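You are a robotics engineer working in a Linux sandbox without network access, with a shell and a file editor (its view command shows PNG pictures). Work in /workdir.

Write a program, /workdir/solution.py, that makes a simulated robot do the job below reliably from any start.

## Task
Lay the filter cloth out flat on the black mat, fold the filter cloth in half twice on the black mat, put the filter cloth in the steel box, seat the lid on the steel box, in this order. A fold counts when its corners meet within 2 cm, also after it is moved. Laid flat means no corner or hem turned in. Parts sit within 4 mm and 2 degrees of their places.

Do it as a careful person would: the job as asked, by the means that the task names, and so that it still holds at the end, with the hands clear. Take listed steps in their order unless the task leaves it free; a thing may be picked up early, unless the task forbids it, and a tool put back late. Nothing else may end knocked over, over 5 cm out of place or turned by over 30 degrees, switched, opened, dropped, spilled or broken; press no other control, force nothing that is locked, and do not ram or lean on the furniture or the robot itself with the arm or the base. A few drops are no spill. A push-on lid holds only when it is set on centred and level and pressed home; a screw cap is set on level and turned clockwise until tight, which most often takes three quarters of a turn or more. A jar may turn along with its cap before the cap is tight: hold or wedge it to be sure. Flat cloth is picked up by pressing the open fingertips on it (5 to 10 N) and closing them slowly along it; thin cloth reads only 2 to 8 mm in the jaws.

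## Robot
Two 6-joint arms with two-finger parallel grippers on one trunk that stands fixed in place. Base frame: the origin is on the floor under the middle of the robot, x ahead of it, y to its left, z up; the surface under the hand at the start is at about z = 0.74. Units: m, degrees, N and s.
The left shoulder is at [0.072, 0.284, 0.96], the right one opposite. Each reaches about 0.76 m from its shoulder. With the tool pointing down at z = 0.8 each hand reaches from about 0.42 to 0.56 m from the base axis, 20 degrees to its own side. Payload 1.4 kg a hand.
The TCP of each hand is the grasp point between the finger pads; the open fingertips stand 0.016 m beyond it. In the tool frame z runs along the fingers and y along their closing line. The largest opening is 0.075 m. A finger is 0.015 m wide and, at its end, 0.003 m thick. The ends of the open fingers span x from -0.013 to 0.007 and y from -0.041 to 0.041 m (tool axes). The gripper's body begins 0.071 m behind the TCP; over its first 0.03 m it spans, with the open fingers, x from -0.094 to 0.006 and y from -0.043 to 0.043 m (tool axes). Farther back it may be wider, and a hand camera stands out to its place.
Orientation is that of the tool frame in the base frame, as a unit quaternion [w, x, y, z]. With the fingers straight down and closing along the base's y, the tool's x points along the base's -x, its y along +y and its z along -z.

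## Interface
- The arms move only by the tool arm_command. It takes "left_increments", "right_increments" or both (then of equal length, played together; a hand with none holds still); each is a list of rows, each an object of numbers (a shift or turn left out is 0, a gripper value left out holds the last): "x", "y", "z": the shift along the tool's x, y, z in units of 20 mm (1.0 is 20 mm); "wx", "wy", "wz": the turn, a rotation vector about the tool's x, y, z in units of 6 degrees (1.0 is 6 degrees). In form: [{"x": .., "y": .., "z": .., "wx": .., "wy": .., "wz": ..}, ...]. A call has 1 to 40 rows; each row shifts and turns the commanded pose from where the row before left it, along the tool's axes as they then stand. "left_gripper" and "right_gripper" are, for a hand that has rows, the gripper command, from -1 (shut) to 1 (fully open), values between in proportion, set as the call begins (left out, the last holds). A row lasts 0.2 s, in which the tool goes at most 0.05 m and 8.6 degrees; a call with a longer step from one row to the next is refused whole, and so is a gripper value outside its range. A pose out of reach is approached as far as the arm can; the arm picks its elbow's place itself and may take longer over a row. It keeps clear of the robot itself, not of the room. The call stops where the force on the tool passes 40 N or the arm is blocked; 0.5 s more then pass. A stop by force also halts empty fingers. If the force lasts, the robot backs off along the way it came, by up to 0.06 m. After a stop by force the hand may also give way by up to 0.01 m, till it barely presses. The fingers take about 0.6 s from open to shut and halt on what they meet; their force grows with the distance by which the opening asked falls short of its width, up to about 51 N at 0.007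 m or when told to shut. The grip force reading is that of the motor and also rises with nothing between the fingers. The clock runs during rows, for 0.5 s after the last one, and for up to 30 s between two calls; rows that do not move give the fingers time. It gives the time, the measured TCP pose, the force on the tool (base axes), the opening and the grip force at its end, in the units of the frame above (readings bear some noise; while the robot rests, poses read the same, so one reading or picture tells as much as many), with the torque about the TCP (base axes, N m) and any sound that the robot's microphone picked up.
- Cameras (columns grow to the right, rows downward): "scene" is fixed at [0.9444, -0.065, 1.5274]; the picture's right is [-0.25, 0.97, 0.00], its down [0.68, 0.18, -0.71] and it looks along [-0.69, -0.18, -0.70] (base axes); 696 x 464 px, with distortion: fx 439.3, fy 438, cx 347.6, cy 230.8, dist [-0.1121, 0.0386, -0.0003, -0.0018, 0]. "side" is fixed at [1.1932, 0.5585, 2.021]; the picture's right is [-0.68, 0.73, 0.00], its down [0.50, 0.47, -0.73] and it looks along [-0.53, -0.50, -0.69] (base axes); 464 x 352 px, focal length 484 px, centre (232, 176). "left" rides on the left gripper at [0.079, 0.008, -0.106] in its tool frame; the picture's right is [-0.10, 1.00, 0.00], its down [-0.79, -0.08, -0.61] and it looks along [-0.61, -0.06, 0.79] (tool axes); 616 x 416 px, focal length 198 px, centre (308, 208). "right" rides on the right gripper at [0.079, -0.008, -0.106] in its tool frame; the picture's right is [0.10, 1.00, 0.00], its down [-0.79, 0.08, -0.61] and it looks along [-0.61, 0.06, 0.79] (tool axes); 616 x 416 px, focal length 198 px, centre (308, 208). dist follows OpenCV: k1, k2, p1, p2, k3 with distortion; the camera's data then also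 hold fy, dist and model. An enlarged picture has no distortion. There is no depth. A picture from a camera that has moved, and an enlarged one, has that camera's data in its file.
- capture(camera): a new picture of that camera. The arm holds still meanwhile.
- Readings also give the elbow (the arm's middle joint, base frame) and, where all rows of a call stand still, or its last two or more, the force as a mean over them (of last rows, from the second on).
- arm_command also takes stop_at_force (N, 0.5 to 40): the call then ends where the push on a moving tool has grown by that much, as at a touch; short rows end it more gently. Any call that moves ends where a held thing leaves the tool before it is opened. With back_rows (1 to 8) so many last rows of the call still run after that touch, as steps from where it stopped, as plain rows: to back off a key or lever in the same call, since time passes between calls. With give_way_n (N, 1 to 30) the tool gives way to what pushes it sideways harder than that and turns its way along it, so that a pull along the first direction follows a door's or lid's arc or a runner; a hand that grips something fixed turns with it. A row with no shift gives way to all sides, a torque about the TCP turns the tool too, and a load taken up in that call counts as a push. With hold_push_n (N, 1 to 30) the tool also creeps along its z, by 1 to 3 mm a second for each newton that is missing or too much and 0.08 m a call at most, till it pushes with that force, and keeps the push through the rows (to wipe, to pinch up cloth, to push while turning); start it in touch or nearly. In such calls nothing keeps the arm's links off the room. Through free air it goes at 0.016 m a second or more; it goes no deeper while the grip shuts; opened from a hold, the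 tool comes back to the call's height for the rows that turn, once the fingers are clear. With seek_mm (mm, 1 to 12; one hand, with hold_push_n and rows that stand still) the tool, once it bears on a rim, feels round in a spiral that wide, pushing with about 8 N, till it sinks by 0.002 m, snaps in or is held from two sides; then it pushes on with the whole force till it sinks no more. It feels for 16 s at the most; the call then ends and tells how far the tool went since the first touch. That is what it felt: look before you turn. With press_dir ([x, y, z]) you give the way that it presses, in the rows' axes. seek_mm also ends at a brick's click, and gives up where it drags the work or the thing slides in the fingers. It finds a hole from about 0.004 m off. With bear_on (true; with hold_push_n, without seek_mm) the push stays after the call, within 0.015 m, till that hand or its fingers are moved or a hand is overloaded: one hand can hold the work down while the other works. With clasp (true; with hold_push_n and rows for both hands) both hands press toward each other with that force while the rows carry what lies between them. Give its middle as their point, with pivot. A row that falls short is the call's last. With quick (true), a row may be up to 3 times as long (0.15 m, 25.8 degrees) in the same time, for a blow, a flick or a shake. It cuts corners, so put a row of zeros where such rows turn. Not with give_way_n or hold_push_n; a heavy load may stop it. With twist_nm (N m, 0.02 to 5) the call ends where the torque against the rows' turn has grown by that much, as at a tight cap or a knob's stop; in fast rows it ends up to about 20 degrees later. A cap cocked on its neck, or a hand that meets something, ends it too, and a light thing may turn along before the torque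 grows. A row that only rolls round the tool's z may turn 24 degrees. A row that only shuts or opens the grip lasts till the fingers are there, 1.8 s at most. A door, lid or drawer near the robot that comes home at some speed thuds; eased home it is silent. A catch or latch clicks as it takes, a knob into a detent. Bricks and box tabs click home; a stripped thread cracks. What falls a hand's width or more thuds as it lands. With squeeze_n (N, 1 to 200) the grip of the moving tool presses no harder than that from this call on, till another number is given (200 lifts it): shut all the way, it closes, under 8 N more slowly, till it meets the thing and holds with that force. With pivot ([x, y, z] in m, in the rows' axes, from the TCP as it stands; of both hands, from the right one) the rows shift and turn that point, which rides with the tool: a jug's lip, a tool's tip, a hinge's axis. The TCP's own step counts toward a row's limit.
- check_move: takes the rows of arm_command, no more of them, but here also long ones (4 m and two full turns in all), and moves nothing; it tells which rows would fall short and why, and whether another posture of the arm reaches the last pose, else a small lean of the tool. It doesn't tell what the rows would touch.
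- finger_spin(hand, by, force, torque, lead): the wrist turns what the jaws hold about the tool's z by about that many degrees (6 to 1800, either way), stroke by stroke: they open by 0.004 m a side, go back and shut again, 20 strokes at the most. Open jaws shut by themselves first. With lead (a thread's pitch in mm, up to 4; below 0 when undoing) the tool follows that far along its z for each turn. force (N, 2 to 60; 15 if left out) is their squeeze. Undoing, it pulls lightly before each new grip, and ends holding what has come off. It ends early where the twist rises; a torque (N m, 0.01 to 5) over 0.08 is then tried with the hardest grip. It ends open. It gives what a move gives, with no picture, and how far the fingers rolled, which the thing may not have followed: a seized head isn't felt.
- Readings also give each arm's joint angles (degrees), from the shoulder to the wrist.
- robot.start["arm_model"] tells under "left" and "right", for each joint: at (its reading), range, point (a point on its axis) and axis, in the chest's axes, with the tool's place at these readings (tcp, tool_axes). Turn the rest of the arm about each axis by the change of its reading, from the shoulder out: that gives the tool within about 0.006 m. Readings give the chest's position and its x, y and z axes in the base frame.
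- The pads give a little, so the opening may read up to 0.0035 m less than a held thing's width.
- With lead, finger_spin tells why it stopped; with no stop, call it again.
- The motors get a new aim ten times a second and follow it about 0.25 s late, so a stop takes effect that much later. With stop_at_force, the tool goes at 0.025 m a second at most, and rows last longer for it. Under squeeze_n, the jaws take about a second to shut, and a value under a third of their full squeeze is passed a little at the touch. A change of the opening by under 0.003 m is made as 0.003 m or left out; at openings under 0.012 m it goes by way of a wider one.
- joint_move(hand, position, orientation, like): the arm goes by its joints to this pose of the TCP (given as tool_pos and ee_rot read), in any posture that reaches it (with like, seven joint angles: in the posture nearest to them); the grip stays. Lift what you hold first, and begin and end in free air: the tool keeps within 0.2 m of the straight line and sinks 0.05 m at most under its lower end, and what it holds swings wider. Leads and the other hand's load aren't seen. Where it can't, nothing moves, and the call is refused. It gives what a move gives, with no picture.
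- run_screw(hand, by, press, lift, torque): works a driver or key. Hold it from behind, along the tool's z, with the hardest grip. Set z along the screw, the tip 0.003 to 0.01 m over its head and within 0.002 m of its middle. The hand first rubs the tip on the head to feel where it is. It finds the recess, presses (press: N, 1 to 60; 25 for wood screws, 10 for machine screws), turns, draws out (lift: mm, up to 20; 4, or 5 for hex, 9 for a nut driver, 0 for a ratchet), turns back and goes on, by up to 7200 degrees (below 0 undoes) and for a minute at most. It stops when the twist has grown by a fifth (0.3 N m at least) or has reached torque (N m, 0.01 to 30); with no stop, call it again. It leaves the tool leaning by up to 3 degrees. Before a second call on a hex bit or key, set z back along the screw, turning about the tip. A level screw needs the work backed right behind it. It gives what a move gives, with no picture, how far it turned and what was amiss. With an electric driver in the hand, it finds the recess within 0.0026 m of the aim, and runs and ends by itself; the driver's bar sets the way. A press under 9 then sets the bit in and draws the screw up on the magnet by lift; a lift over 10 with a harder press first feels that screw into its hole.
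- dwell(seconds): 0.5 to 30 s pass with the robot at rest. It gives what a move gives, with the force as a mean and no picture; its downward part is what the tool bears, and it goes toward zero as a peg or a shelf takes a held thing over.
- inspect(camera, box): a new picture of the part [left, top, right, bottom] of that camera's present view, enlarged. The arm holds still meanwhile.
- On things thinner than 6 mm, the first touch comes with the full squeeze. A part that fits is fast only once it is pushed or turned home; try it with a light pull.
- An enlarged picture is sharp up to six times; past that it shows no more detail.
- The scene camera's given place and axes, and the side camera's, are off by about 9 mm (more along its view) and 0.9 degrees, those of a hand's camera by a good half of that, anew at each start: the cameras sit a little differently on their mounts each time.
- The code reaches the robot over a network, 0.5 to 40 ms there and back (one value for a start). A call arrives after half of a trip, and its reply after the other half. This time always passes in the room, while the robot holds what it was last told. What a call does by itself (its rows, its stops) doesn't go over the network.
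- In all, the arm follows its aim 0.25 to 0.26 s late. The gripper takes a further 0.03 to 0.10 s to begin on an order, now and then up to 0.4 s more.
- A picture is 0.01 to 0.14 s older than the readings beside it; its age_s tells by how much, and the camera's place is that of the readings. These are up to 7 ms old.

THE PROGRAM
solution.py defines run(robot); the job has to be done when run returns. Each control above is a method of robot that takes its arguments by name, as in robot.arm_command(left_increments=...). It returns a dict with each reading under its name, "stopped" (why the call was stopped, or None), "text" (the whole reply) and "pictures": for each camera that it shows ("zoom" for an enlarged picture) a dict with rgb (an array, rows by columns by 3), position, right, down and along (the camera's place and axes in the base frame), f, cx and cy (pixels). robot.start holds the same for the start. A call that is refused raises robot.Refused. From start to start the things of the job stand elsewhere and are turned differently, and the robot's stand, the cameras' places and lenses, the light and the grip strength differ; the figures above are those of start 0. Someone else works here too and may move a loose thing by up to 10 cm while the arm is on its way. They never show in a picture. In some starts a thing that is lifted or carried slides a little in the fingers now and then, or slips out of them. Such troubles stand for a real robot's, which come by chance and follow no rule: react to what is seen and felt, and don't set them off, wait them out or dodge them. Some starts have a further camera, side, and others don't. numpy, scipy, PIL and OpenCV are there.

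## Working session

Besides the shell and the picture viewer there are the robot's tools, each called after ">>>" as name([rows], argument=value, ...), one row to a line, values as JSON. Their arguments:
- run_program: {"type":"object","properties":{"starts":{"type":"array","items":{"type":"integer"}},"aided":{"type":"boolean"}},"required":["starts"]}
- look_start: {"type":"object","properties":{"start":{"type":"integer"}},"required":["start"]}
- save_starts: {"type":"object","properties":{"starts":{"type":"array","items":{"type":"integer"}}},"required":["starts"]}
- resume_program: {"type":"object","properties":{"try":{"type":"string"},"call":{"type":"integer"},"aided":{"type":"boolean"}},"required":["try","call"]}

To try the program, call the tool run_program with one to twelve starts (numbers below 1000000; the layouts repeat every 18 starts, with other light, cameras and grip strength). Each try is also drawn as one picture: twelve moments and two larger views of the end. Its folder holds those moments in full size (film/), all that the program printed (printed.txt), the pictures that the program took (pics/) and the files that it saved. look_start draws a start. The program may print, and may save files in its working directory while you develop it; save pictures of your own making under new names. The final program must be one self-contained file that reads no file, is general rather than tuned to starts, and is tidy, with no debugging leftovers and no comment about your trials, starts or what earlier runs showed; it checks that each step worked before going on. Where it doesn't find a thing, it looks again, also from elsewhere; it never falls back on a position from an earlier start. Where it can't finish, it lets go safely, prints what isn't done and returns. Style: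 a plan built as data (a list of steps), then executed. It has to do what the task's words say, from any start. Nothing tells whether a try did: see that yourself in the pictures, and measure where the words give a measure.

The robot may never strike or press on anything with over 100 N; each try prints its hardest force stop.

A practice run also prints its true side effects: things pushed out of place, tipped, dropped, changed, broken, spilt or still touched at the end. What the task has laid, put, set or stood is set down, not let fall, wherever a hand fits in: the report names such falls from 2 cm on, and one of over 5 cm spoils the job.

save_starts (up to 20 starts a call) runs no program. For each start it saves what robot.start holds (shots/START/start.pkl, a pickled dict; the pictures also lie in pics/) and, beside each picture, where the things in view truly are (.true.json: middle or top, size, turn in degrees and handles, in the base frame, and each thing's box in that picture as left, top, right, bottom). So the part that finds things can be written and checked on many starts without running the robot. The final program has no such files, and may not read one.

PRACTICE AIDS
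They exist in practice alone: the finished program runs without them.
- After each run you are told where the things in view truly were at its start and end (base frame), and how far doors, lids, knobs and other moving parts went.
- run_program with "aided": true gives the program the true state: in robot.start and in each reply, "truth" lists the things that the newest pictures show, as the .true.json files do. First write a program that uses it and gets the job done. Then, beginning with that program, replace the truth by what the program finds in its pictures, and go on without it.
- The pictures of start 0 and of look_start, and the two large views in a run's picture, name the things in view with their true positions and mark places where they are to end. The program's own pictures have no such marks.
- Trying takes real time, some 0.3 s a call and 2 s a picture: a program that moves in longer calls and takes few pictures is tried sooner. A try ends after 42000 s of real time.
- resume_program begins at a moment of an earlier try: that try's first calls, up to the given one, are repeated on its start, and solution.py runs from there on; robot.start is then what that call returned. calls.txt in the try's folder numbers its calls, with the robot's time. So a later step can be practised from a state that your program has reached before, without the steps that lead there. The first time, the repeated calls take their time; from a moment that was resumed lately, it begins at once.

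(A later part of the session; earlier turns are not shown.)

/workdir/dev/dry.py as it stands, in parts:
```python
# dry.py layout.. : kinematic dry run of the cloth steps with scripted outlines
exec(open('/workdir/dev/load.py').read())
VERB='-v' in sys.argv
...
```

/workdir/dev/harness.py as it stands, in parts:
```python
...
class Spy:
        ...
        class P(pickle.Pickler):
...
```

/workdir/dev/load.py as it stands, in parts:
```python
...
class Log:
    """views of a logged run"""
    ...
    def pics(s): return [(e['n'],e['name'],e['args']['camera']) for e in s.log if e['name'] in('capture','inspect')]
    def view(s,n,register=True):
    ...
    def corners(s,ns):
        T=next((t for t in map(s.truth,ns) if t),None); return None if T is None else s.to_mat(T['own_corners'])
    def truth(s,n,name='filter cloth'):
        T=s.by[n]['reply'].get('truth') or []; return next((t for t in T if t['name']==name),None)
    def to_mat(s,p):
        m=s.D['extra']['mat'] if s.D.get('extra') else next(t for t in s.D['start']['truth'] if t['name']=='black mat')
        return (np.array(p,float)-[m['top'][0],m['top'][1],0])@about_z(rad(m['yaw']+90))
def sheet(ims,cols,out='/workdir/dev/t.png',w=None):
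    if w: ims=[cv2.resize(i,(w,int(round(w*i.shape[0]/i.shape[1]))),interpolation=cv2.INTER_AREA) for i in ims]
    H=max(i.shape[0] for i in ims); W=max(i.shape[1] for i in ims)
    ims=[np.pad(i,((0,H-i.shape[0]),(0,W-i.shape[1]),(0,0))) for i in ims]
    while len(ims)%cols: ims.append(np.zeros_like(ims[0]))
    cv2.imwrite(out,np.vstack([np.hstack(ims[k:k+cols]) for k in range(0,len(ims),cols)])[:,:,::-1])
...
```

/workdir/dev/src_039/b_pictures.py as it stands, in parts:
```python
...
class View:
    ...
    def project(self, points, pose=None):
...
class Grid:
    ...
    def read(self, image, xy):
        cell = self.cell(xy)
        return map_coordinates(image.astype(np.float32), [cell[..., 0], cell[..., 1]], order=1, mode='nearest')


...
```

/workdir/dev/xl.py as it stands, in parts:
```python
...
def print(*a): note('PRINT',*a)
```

View /workdir/dev/t.png

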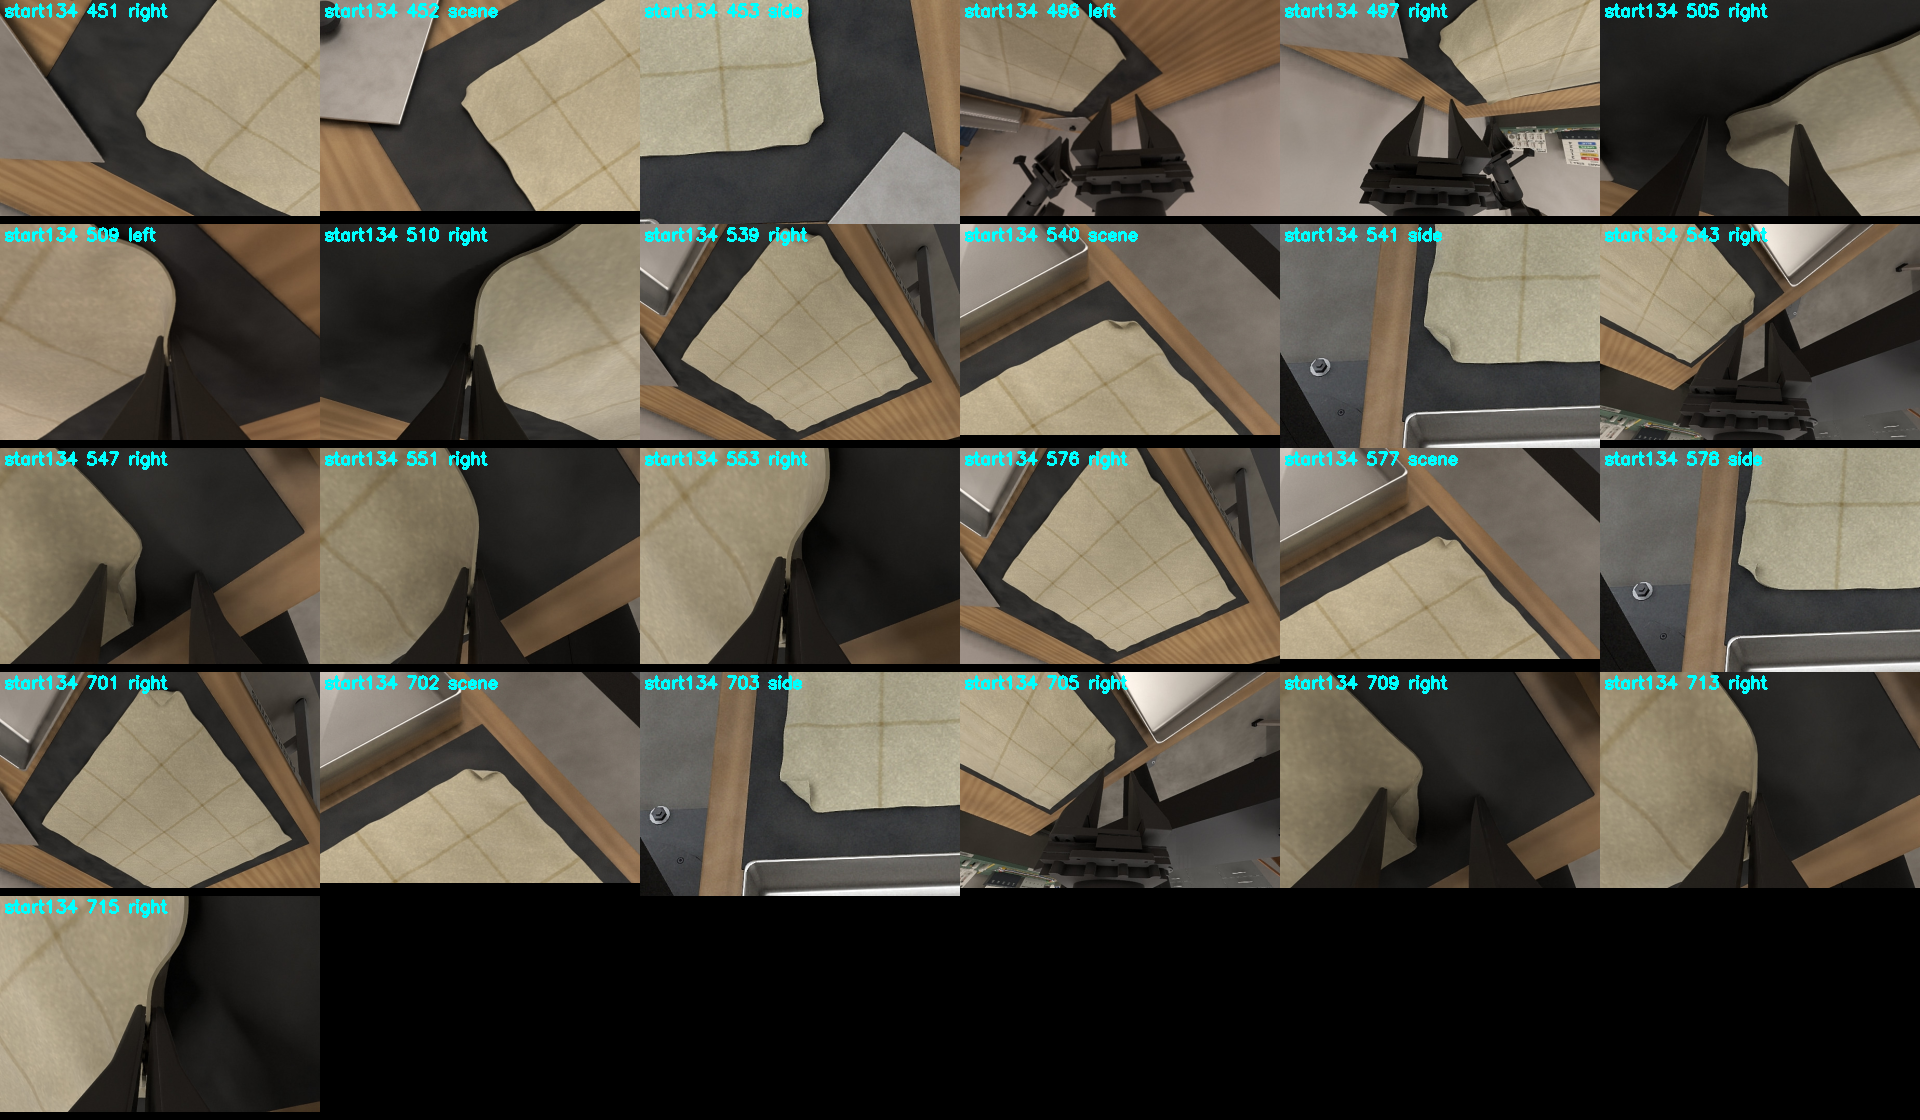

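```bash
cd /workdir; python3 - <<'E'
exec(open('/workdir/dev/load.py').read())
ims=[]
for r,n in((127,372),(128,350),(129,416),(130,209),(131,218),(134,298),(135,242),(137,277),(139,304),(140,393),(142,372)):
    G=Log(f'039_start{r}'); P=[k for k,nm,c in G.pics() if n-6<k<=n and nm=='inspect']
    C=G.to_mat(next(G.truth(k) for k in range(n,n-7,-1) if G.truth(k))['own_corners']); T=next(G.truth(k) for k in range(n,n-7,-1) if G.truth(k)); mid=G.to_mat(T['centre']); print(r,T['top_z'])
    for k in P[-2:]:
        v=G.view(k); u,w=v.project(mid).astype(int); im=np.pad(v.rgb,((120,120),(120,120),(0,0)))[w+20:w+220,u:u+240]
        im=cv2.resize(im,(320,266),interpolation=cv2.INTER_CUBIC); cv2.putText(im,f'{r} {v.camera}',(4,16),0,.5,(0,255,255),2); ims.append(im)
sheet(ims,6)
E
```

```text
127 0.759
128 0.759
129 0.763
130 0.765
131 0.761
134 0.765
135 0.759
137 0.761
139 0.761
140 0.759
142 0.76
```

View /workdir/dev/t.png

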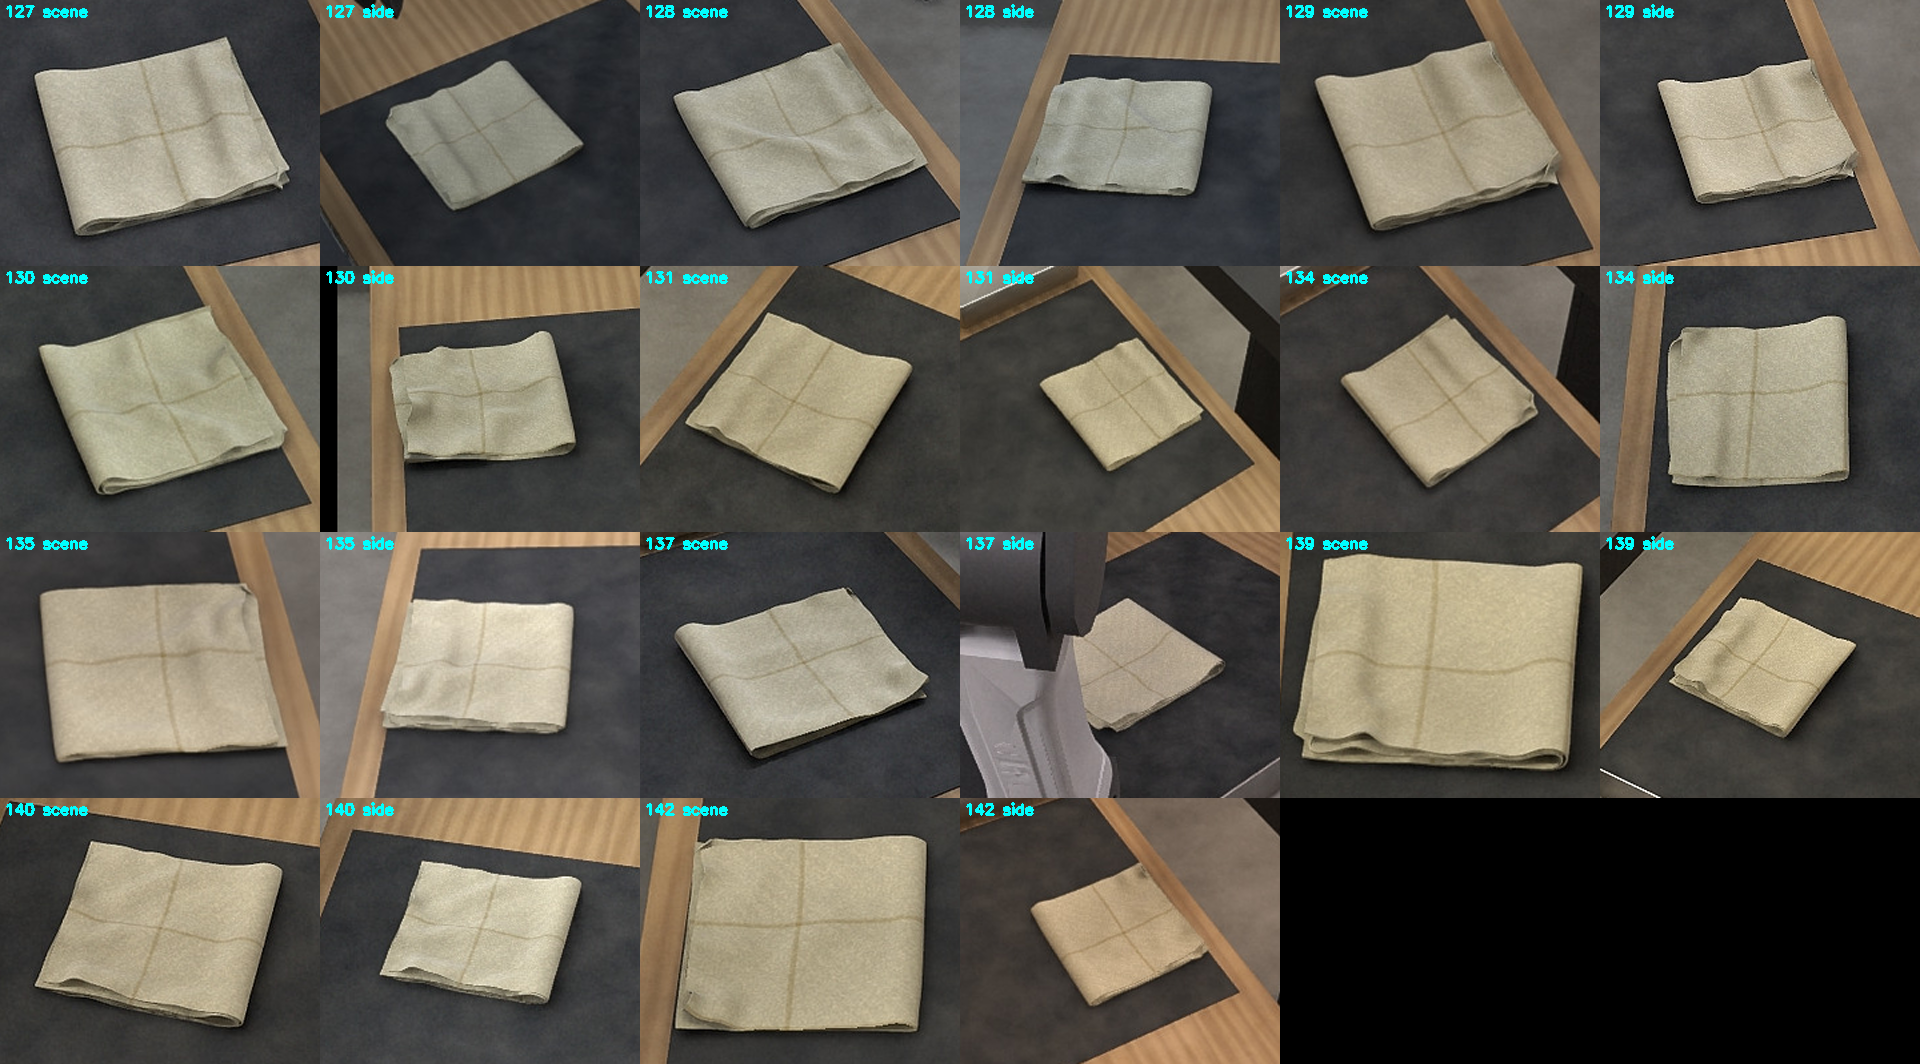

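```bash
cd /workdir; ls runs | grep ^026 | tr '\n' ' '; for r in $(ls runs | grep ^026); do echo "# $r"; grep -n -i -E -A8 "#### .*box|box plan" runs/$r/notes.txt | cut -c1-260 | head -12; done | head -90; ls dev | grep src
```

```text
026_start1 026_start10 026_start12 026_start13 026_start14 026_start15 026_start17 026_start2 026_start4 026_start5 026_start7 026_start8 # 026_start1
2:[12 13s] #### find the box and the lid 1
3-[19 16s] knob [909, 909, 840, 605, 610, 724, 768]
4-[19 16s] box score 3.403
5-[26 22s] == area 0.0252 open 0.280 top 0.804 [[-46, 344, 0], [-75, 186, 1], [-76, 129, 1], [-198, 278, -1]] D [57, 154, 161, 166, 193, 217]
6-[26 22s] box score 3.275
7-[26 22s] quad sides [207, 199, 86, 144] bulge [30, 11, 1, 7] blunt [2, 0, 1, 0] angle [89, 82, 88, 132]
8-[26 22s] flaw 18.767
9-[26 22s] #### lay the cloth out flat 1
10-[31 33s]  miss [3, 2]
--
75:[182 221s] #### put the cloth in the box 1
76-[187 230s]  miss [5, 4]
# 026_start10
2:[12 13s] #### find the box and the lid 1
3-[19 16s] knob [952, 938, 925, 833, 833, 725, 844]
4-[19 16s] box score 3.421
5-[26 22s] == area 0.0276 open 0.270 top 0.794 [[-89, 389, 1], [-44, 248, -1], [-55, 179, 1], [-232, 273, -1]] D [70, 148, 184, 190, 200, 213]
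6-[26 22s] quad sides [124, 165, 202, 148] bulge [23, 27, 36, 5] blunt [1, 4, 2, 12] angle [113, 107, 82, 98]
7-[26 22s] flaw 23.579
8-[26 22s] #### lay the cloth out flat 1
9-[31 32s]  miss [1, 0]
10-[31 32s] press l [-56. 180.] in 137 face 47 tilt 0 z-1 off 1,0 F10 step 1.8 |
# 026_start12
2:[12 13s] #### find the box and the lid 1
3-[19 16s] knob [938, 938, 935, 593, 584, 624, 477]
4-[19 16s] box score 3.553
5-[26 22s] == area 0.0243 open 0.280 top 0.789 [[-69, 342, 2], [31, 218, 11], [26, 174, 9], [-119, 180, 1]] D [44, 145, 155, 160, 170, 193]
6-[26 22s] quad sides [136, 233, 130, 108] bulge [17, 44, 15, 4] blunt [4, 3, 4, 1] angle [112, 115, 80, 110]
7-[26 22s] flaw 18.985
8-[26 22s] #### lay the cloth out flat 1
9-[31 32s]  miss [-5, -1]
10-[31 32s] press l [-63. 345.] in -33 face 57 tilt 0 z-4 off -5,-1 F8 step 1.3 |
--
74:[190 225s] #### put the cloth in the box 1
75-[195 234s]  miss [2, 2]
# 026_start13
2:[12 13s] #### find the box and the lid 1
3-[19 16s] knob [952, 952, 951, 611, 521, 540, 504]
4-[19 16s] box score 3.597
5-[26 22s] == area 0.0233 open 0.250 top 0.793 [[-16, 360, 1], [22, 217, -1], [-13, 153, 1], [-126, 292, -1]] D [73, 129, 148, 166, 179, 207]
6-[26 22s] flaw inf
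7-[26 22s] #### lay the cloth out flat 1
8-[31 31s]  miss [0, -3]
9-[31 31s] press l [-69. 356.] in -66 face 24 tilt 0 z0 off -0,-3 F8 step 1.8 |
10-[32 34s]   swept w27 lag 1 z-0.4
--
87:[220 256s] #### put the cloth in the box 1
88-[225 265s]  miss [1, 4]
# 026_start14
2:[12 13s] #### find the box and the lid 1
3-[19 17s] knob [938, 938, 938, 909, 909, 909, 909]
4-[19 17s] box score 3.705
5-[26 23s] == area 0.0326 open 0.290 top 0.789 [[-82, 459, 1], [-53, 309, 17], [-72, 262, -1], [-227, 368, -1]] D [54, 154, 171, 185, 188, 197]
6-[26 23s] quad sides [66, 217, 198, 181] bulge [3, 36, 39, 21] blunt [0, 8, 3, 2] angle [136, 90, 86, 120]
7-[26 23s] flaw 34.995
8-[26 23s] #### lay the cloth out flat 1
9-[31 33s]  miss [6, 2]
10-[34 36s]  miss [1, -1]
--
77:[195 242s] #### put the cloth in the box 1
78-[198 248s] !! right hand out of reach, approached as far as the arm can: row 1 (row 1: joint 4 at its end (1 is at the shoulder); short by 0.012
# 026_start15
2:[12 13s] #### find the box and the lid 1
3-[19 16s] knob [938, 938, 894, 610, 527, 666, 782]
4-[19 16s] box score 3.539
5-[26 22s] == area 0.0201 open 0.220 top 0.796 [[-57, 403, 0], [-20, 283, -1], [-72, 213, -1], [-145, 368, -1]] D [87, 95, 126, 151, 171, 191]
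6-[26 22s] quad sides [178, 182, 74, 124] bulge [27, 24, 5, 12] blunt [12, 4, 4, 1] angle [90, 79, 84, 117]
7-[26 22s] flaw 23.860
8-[26 22s] #### lay the cloth out flat 1
9-[31 32s]  miss [-6, -2]
10-[31 32s] press l [-180.  351.] in -25 face 65 tilt 0 z-3 off -6,-2 F8 step 1.8 |
--
106:[265 328s] #### put the cloth in the box 1
107-[270 338s]  miss [1, 3]
# 026_start17
2:[12 13s] #### find the box and the lid 1
3-[19 16s] knob [952, 952, 943, 600, 616, 469, 463]
4-[19 16s] box score 3.593
5-[26 22s] == area 0.0287 open 0.290 top 0.793 [[-89, 352, 1], [-3, 262, -1], [-1, 171, 1], [-225, 261, -1]] D [91, 124, 164, 201, 222, 241]
6-[26 22s] flaw inf
7-[26 22s] #### lay the cloth out flat 1
8-[31 32s]  miss [-6, 0]
9-[31 32s] press l [-227.  261.] in -11 face 79 tilt 0 z-3 off -6,0 F7 step 1.8 |
10-[32 35s]   swept w19 lag 8 z-2.6
# 026_start2
2:[12 13s] #### find the box and the lid 1
3-[19 16s] knob [938, 938, 877, 536, 586, 493, 556]
4-[19 16s] box score 3.617
5-[26 22s] == area 0.0255 open 0.270 top 0.788 [[-64, 402, 1], [-25, 284, -1], [-64, 212, -1], [-222, 347, -1]] D [82, 124, 167, 190, 207, 208]
src_026
src_029
src_030
src_032
src_033
src_034
src_035
src_036
src_037
src_038
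src_039
src_corner_folds
src_hang_f2
```

```bash
cd /workdir; for r in $(ls runs | grep ^026); do grep -B3 -A12 "#### put the cloth in the box 1" runs/$r/notes.txt | grep -E "== area|press|swept|held|snap|corners" | cut -c1-215 | sed "s/^/${r:9} /"; done; grep -n -A32 "def box_cloth" dev/src_026/i_*.py
```

```text
1 [182 221s] == area 0.0231 open 0.250 top 0.775 [[-136, 133, 1], [-129, 134, 3], [-158, 129, 13], [-111, 130, 33]] D [7, 25, 31, 35, 41, 51]
1 [190 234s] press r [16. 64.] in 178 face 88 tilt 0 z1 off 0,-0 F10 step 6.0 |
1 [191 238s]   swept w31 lag 19 z2.0
1 [193 239s]    held r w31 z25 pinch 21 tool [[-58, 92, 44], [-46, 112, 85], [-43, 116, 86], [-41, 138, 79]]
1 [197 245s]   snap 1 pic195 [[-57, -62, 1], [-51, -68, 2], [-61, -38, 1], [-45, -62, 7]] D [9, 10, 13, 24, 29, 32] tips [-174, 562, 300] [-100, -121, 133] w [176, 28]
1 [201 247s]   snap 4 pic199 [[-47, -170, 1], [-43, -177, 3], [-50, -145, 1], [-33, -172, 15]] D [8, 16, 20, 25, 33, 35] tips [-174, 562, 300] [-101, -271, 111] w [176, 28]
1 [205 250s]   snap 6 pic203 [[-40, -245, 3], [-37, -253, 4], [-30, -226, 3], [-23, -261, 9]] D [9, 17, 21, 24, 28, 36] tips [-173, 562, 301] [-103, -387, 19] w [176, 28]
1 [212 258s] == area 0.0187 open 0.280 top 0.778 [[-40, -245, 3], [-37, -253, 3], [-30, -226, 3], [-23, -261, 9]] D [9, 17, 21, 24, 28, 36]
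12 [190 225s] == area 0.0243 open 0.250 top 0.761 [[-171, -48, 14], [-183, -44, 5], [-181, -56, 14], [-188, -53, 16]] D [8, 13, 15, 15, 16, 18]
12 [195 234s] press r [-23.  19.] in 179 face 89 tilt 4 z1 off 2,2 F8 step 6.0 |
12 [197 239s]   swept w101 lag 27 z2.3
12 [199 241s]    held r w98 z26 pinch 13 tool [[72, 110, 20], [77, 126, 27], [69, 141, 38], [78, 140, 24]]
12 [203 246s]   snap 1 pic201 [[-181, -108, 17], [-171, -64, 7], [-184, -65, 17], [-179, -76, 12]] D [13, 15, 16, 32, 43, 46] tips [-228, 517, 300] [-103, -122, 130] w [178, 85]
12 [207 249s]   snap 4 pic205 [[-178, -187, 25], [-158, -153, 4], [-170, -150, 14], [-167, -163, 10]] D [14, 15, 16, 30, 39, 45] tips [-228, 517, 300] [-102, -272, 107] w [178, 86]
12 [211 252s]   snap 6 pic209 [[-181, -274, 10], [-166, -235, 11], [-172, -229, 18], [-169, -245, 11]] D [10, 11, 18, 31, 42, 47] tips [-228, 517, 300] [-102, -389, 19] w [178, 85]
12 [218 260s] == area 0.0205 open 0.280 top 0.770 [[-181, -274, 10], [-166, -235, 11], [-172, -229, 18], [-169, -245, 11]] D [10, 11, 18, 31, 42, 47]
13 [220 256s] == area 0.0246 open 0.260 top 0.764 [[-181, 94, 2], [-180, 75, 1], [-183, 90, 10], [-184, 81, 15]] D [9, 10, 16, 18, 19, 19]
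13 [225 265s] press r [-35.  15.] in -179 face 91 tilt 0 z-1 off 1,4 F6 step 6.0 |
13 [226 269s]   swept w39 lag 16 z-0.1
13 [228 270s]    held r w36 z11 pinch 24 tool [[-71, 96, 56], [-85, 86, 62], [-64, 99, 70], [-82, 97, 74]]
13 [232 276s]   snap 1 pic230 [[-40, -78, 1], [-59, -79, 1], [-28, -86, 15], [-50, -78, 18]] D [19, 19, 20, 20, 24, 35] tips [-252, 520, 302] [-104, -121, 130] w [180, 36]
13 [236 278s]   snap 4 pic234 [[-34, -184, 3], [-54, -185, 1], [-21, -192, 24], [-44, -181, 22]] D [20, 22, 24, 26, 26, 41] tips [-252, 520, 302] [-104, -272, 109] w [180, 36]
13 [240 281s]   snap 6 pic238 [[-28, -257, 3], [-39, -244, 3], [-15, -278, 8], [-38, -270, 16]] D [17, 21, 25, 26, 29, 42] tips [-252, 520, 302] [-106, -386, 17] w [180, 36]
13 [247 289s] == area 0.0228 open 0.270 top 0.766 [[-28, -257, 3], [-39, -244, 3], [-15, -278, 8], [-38, -270, 16]] D [17, 21, 25, 26, 29, 42]
14 [195 242s] == area 0.0253 open 0.260 top 0.768 [[-128, 139, 1], [-120, 146, 1], [-137, 146, 1], [-113, 146, 6]] D [9, 11, 11, 17, 17, 25]
14 [203 252s] press r [33. 65.] in 176 face 86 tilt 4 z127 off 8,14 F1 step 6.0 |
14 [204 255s]   swept w0 lag 12 z138.8
15 [265 328s] == area 0.0273 open 0.290 top 0.774 [[-186, 129, 1], [-23, 23, 32], [-161, 125, 1], [-100, 165, 9]] D [25, 73, 94, 163, 174, 197]
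15 [270 338s] press r [-6. 73.] in -179 face 91 tilt 8 z1 off 1,3 F8 step 6.0 |
15 [271 342s]   swept w48 lag 7 z3.7
15 [273 343s]    held r w48 z18 pinch 33 tool [[33, 6, -43], [-76, 47, 65], [-32, 106, 77], [-36, 127, 87]]
15 [277 348s]   snap 1 pic275 [[-59, -57, 1], [-127, -91, 170], [-67, -84, 1], [-31, -119, 41]] D [28, 64, 79, 163, 179, 185] tips [-218, 562, 303] [-100, -121, 142] w [176, 46]
15 [281 351s]   snap 4 pic279 [[-52, -163, 1], [-143, -274, 152], [-52, -191, 1], [-28, -204, 51]] D [28, 57, 69, 168, 195, 208] tips [-218, 562, 303] [-100, -269, 123] w [176, 46]
15 [285 354s]   snap 6 pic283 [[-49, -237, 3], [-144, -389, 68], [-51, -259, 3], [-28, -306, 11]] D [22, 53, 73, 154, 173, 191] tips [-218, 562, 304] [-101, -388, 34] w [176, 46]
15 [292 362s] == area 0.0185 open 0.260 top 0.788 [[-49, -237, 3], [-144, -406, 46], [-51, -259, 3], [-28, -304, 11]] D [22, 51, 71, 158, 179, 199]
2 [187 227s] == area 0.0256 open 0.280 top 0.776 [[-250, 122, 1], [-50, 17, 19], [-218, 127, 2], [-187, 159, 1]] D [32, 45, 73, 198, 202, 227]
2 [192 236s] press r [-65.  73.] in 178 face 88 tilt 10 z3 off 3,3 F10 step 6.0 |
2 [193 240s]   swept w44 lag 7 z6.7
2 [195 242s]    held r w44 z16 pinch 33 tool [[40, -34, -26], [-51, 71, 78], [-21, 100, 73], [-11, 129, 86]]
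2 [199 247s]   snap 1 pic197 [[-99, -13, 5], [-136, -153, 145], [-73, -66, 1], [-50, -89, 2]] D [33, 59, 90, 179, 180, 201] tips [-288, 561, 303] [-103, -120, 128] w [180, 40]
2 [203 250s]   snap 4 pic201 [[-72, -134, 5], [-138, -305, 109], [-61, -173, 1], [-40, -196, 12]] D [33, 41, 70, 176, 187, 211] tips [-288, 561, 303] [-102, -271, 107] w [180, 40]
2 [207 252s]   snap 6 pic205 [[-60, -220, 11], [-140, -416, 20], [-53, -257, 3], [-31, -281, 3]] D [33, 38, 68, 174, 182, 212] tips [-288, 561, 304] [-104, -387, 17] w [180, 40]
2 [214 260s] == area 0.0153 open 0.270 top 0.782 [[-60, -220, 10], [-142, -416, 12], [-53, -257, 3], [-31, -280, 3]] D [32, 38, 67, 176, 182, 212]
4 [192 224s] == area 0.0270 open 0.280 top 0.776 [[-147, 193, 1], [-218, 133, 1], [-95, 79, 14], [-232, 145, -1]] D [19, 93, 98, 126, 135, 153]
4 [197 233s] press r [-58.  81.] in 175 face 85 tilt 10 z1 off -0,0 F9 step 6.0 |
4 [199 237s]   swept w65 lag 12 z3.3
4 [201 239s]    held r w32 z17 pinch 28 tool [[6, 3, 0], [-77, 50, 82], [-12, 117, 78], [-20, 129, 89]]
4 [205 244s]   snap 1 pic203 [[-38, -141, 15], [-78, -55, 1], [-36, -97, 24], [-67, -42, 1]] D [17, 45, 64, 67, 96, 104] tips [-274, 562, 299] [-103, -121, 132] w [178, 32]
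4 [209 247s]   snap 4 pic207 [[-13, -207, 44], [-77, -167, 1], [-25, -202, 37], [-62, -158, 1]] D [15, 17, 68, 72, 82, 87] tips [-273, 562, 300] [-104, -272, 112] w [178, 32]
4 [213 250s]   snap 6 pic211 [[-8, -305, 3], [-73, -236, 5], [-23, -294, 3], [-57, -233, 3]] D [16, 19, 70, 77, 87, 95] tips [-273, 562, 300] [-105, -389, 18] w [178, 32]
4 [220 257s] == area 0.0202 open 0.270 top 0.775 [[-8, -304, 3], [-73, -236, 5], [-23, -294, 3], [-57, -233, 3]] D [16, 18, 70, 77, 86, 94]
5 [193 223s] == area 0.0252 open 0.250 top 0.778 [[-189, -51, 2], [-193, -45, 12], [-55, 46, 19], [-196, -46, 1]] D [9, 11, 12, 165, 166, 169]
5 [198 232s] press r [-41.  31.] in -179 face 91 tilt 8 z1 off -0,-2 F5 step 6.0 |
5 [200 237s]   swept w108 lag 25 z2.4
5 [202 238s]    held r w40 z-0 pinch 15 tool [[-30, -1, -32], [70, 106, -8], [76, 127, 8], [74, 132, 15]]
5 [206 244s]   snap 1 pic204 [[-168, -95, 2], [-191, -135, 20], [-82, -119, 149], [-160, -83, 1]] D [14, 50, 63, 170, 171, 172] tips [-239, 516, 301] [-102, -121, 130] w [179, 40]
5 [210 246s]   snap 4 pic208 [[-162, -171, 6], [-197, -197, 48], [-81, -278, 130], [-151, -164, 1]] D [14, 61, 74, 164, 183, 186] tips [-239, 516, 302] [-101, -274, 110] w [179, 40]
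5 [214 249s]   snap 6 pic212 [[-165, -244, 7], [-189, -290, 16], [-86, -386, 38], [-156, -234, 3]] D [14, 53, 66, 143, 165, 171] tips [-239, 516, 301] [-105, -387, 17] w [179, 40]
5 [221 257s] == area 0.0227 open 0.290 top 0.785 [[-165, -244, 7], [-189, -290, 16], [-80, -395, 20], [-156, -234, 3]] D [14, 53, 66, 151, 174, 179]
7 [205 255s] == area 0.0235 open 0.270 top 0.775 [[-16, 42, 7], [-132, -36, 1], [-143, -55, 3], [-139, -61, 10]] D [10, 22, 27, 140, 160, 160]
7 [210 264s] press r [19. 11.] in 179 face 89 tilt 12 z2 off 2,4 F6 step 6.0 |
7 [212 269s]   swept w101 lag 19 z3.6
7 [214 271s]    held r w32 z15 pinch 21 tool [[-23, 4, 11], [63, 114, 34], [83, 116, 12], [81, 128, 27]]
7 [218 276s]   snap 1 pic216 [[-167, -130, 28], [-131, -81, 1], [-155, -89, 1], [-155, -106, 4]] D [17, 25, 35, 36, 51, 67] tips [-197, 470, 301] [-103, -120, 132] w [181, 32]
7 [222 279s]   snap 4 pic220 [[-208, -211, 48], [-164, -183, 1], [-188, -176, 2], [-197, -190, 22]] D [25, 26, 35, 40, 61, 70] tips [-197, 470, 301] [-102, -270, 109] w [181, 32]
7 [226 282s]   snap 6 pic224 [[-199, -294, 29], [-178, -240, 3], [-192, -245, 10], [-199, -267, 12]] D [16, 23, 32, 35, 53, 64] tips [-197, 470, 301] [-108, -387, 16] w [181, 32]
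7 [233 290s] == area 0.0165 open 0.270 top 0.771 [[-199, -294, 29], [-178, -240, 3], [-192, -245, 10], [-199, -266, 12]] D [16, 22, 33, 35, 53, 64]
8:def box_cloth(job):
9-    """Scoop the folded cloth up by the middle of its last fold, and trail it over the rim into the box."""
10-    rig, box, hand = job.rig, job.box, job.rig.right
11-    _, far_left, far_right, _ = job.cloth.quad(job.site.ahead)
12-    inward = left_of(unit(far_left.xy - far_right.xy))
13-    edge = End(job.cloth.crossing((far_left.xy + far_right.xy) / 2, inward), inward)
14-    options = [scoop for scoop in scoop_options(hand, edge, 4, (0,), (0,), EdgeScoop) if scoop.facing > 0]
15-    made = options and take(rig, options, 0.02)
16-    if not made:
17-        raise Failed('the folded cloth cannot be taken')
18-    scoop, way = made[0], direction(box.yaw - np.pi / 2)
19-    end = box.middle + (BOX_HALF - 0.03) * way
20-    yaw = wrap(heading(way) - heading(-inward))
21-    stops = [(scoop.pinch + 0.02 * inward, 0.07, 0, 0), (scoop.pinch + 0.07 * inward, 0.135, 0.1, 0)]
22-    stops += [(end - back * way, height, 1, trailing) for back, height, trailing in BOX_TRAILING]
23-    route = [hand.q]
24-    for xy, height, share, trailing in stops:
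25-        route.append(hand.reach(at(xy, height), tipped(way, rad(trailing)) @ about_z(share * yaw) @ scoop.axes, route[-1]))
26-    for part in (slice(1, 4), slice(4, 6), slice(6, None)):
27-        if not rig.line({hand: route[part]}, speed=0.12):
28-            raise Failed('the cloth was lost on the way')
29-        stage_fold(part.start, [scoop])
30-    rig.grip({hand: 0.022})
31-    rig.line({hand: [upright(hand, at(hand.tip[:2] + 0.004 * way, height)) for height in (0.06, 0.13)]}, speed=0.1)
32-
33-
34-def boxed(job):
35-    """Whether the cloth shows in the box's opening, and nowhere outside it."""
36-    grid = Grid(job.box.middle - 0.2, job.box.middle + 0.2, 0.002)
37-    beyond = job.box.outside(grid.xy)
38-    shown = [grid.draw(view, cloth_pixels(view) & ~view.hidden, MAT_Z + BOX_RIM) > 0.5 for view in job.views]
39-    inside, outside = ([(cloth & part).sum() * grid.step ** 2 for cloth in shown] for part in (beyond < 0, beyond > 0.005))
40-    note('boxed', np.array(inside) * 10, np.array(outside) * 10)
```

```bash
cd /workdir; ls; ls dev | tr '\n' ' '; wc -l src/*; ls runs | tail -30
```

```text
dev
pics
runs
shots
solution.py
src
start0
an1.py an10.py an100.py an101.py an11.py an12.py an13.py an14.py an15.py an16.py an17.py an18.py an19.py an2.py an20.py an21.py an22.py an23.py an24.py an25.py an26.py an27.py an28.py an29.py an3.py an30.py an31.py an32.py an33.py an34.py an35.py an36.py an37.py an38.py an4.py an40.py an41.py an42.py an43.py an44.py an45.py an46.py an47.py an48.py an49.py an5.py an50.py an51.py an52.py an53.py an54.py an55.py an56.py an57.py an58.py an59.py an6.py an60.py an61.py an62.py an63.py an64.py an65.py an66.py an67.py an68.py an69.py an7.py an70.py an71.py an72.py an73.py an74.py an75.py an76.py an77.py an78.py an79.py an8.py an80.py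 an81.py an82.py an83.py an84.py an85.py an86.py an87.py an88.py an89.py an9.py an90.py an91.py an92.py an93.py an94.py an95.py an96.py an97.py an98.py an99.py base0.py build.py caldata.pkl calls.py calres.pkl cond.py dry.py dry15.py dry16.py dry18.py dry19.py dry20.py e1.py ed.py f1feas.py f2l.py f2views.pkl fake.py harness.py k1.py k2.py k3.py k4.py k5.py k6.py k7.py kin.py last.sh lay.py limits.pkl load.py m_scene0.png m_scene1.png m_scene2.png mean_left.png mean_right.png mont.py multi.pkl open_a.pkl open_b.pkl open_c.pkl p1.py p2.py p3.py pl.py pl2.py pn.py q1.py q2.py q3.py q4.py q5.py q6.py sh.py sh2.py sol_030.py solution_x17.py src_026 src_029 src_030 src_032 src_033 src_034 src_035 src_036 src_037 src_038 src_039 src_corner_folds src_hang_f2 t.png t1.png t2.png tile.py tips.pkl tk.py tk2.py vis0.py x1.py x10.py x11.py x12.py x13.py x14.py x15.py x16.py x17.py x18.py x19.py x2.py x20.py x21.py x22.py x23.py x24.py x3.py x4.py x5.py x6.py x7.py x8.py x9.py xc.py xh.py xl.py xp.py xs.py    150 src/a_geometry.py
   173 src/b_pictures.py
   167 src/c_survey.py
   378 src/d_motion.py
    53 src/e_setup.py
   188 src/f_cloth_vision.py
   173 src/f_steel_vision.py
   331 src/g_cloth_hands.py
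   452 src/h_cloth_steps.py
    43 src/i_box.py
   228 src/j_lid.py
   104 src/y_job.py
    11 src/z_run.py
  2451 total
037_start107
037_start116
037_start91
037_start95
037_start97
037_start98
038_start110
038_start111
038_start112
038_start113
038_start114
038_start115
038_start117
038_start119
038_start120
038_start122
038_start124
038_start125
039_start127
039_start128
039_start129
039_start130
039_start131
039_start132
039_start134
039_start135
039_start137
039_start139
039_start140
039_start142
```

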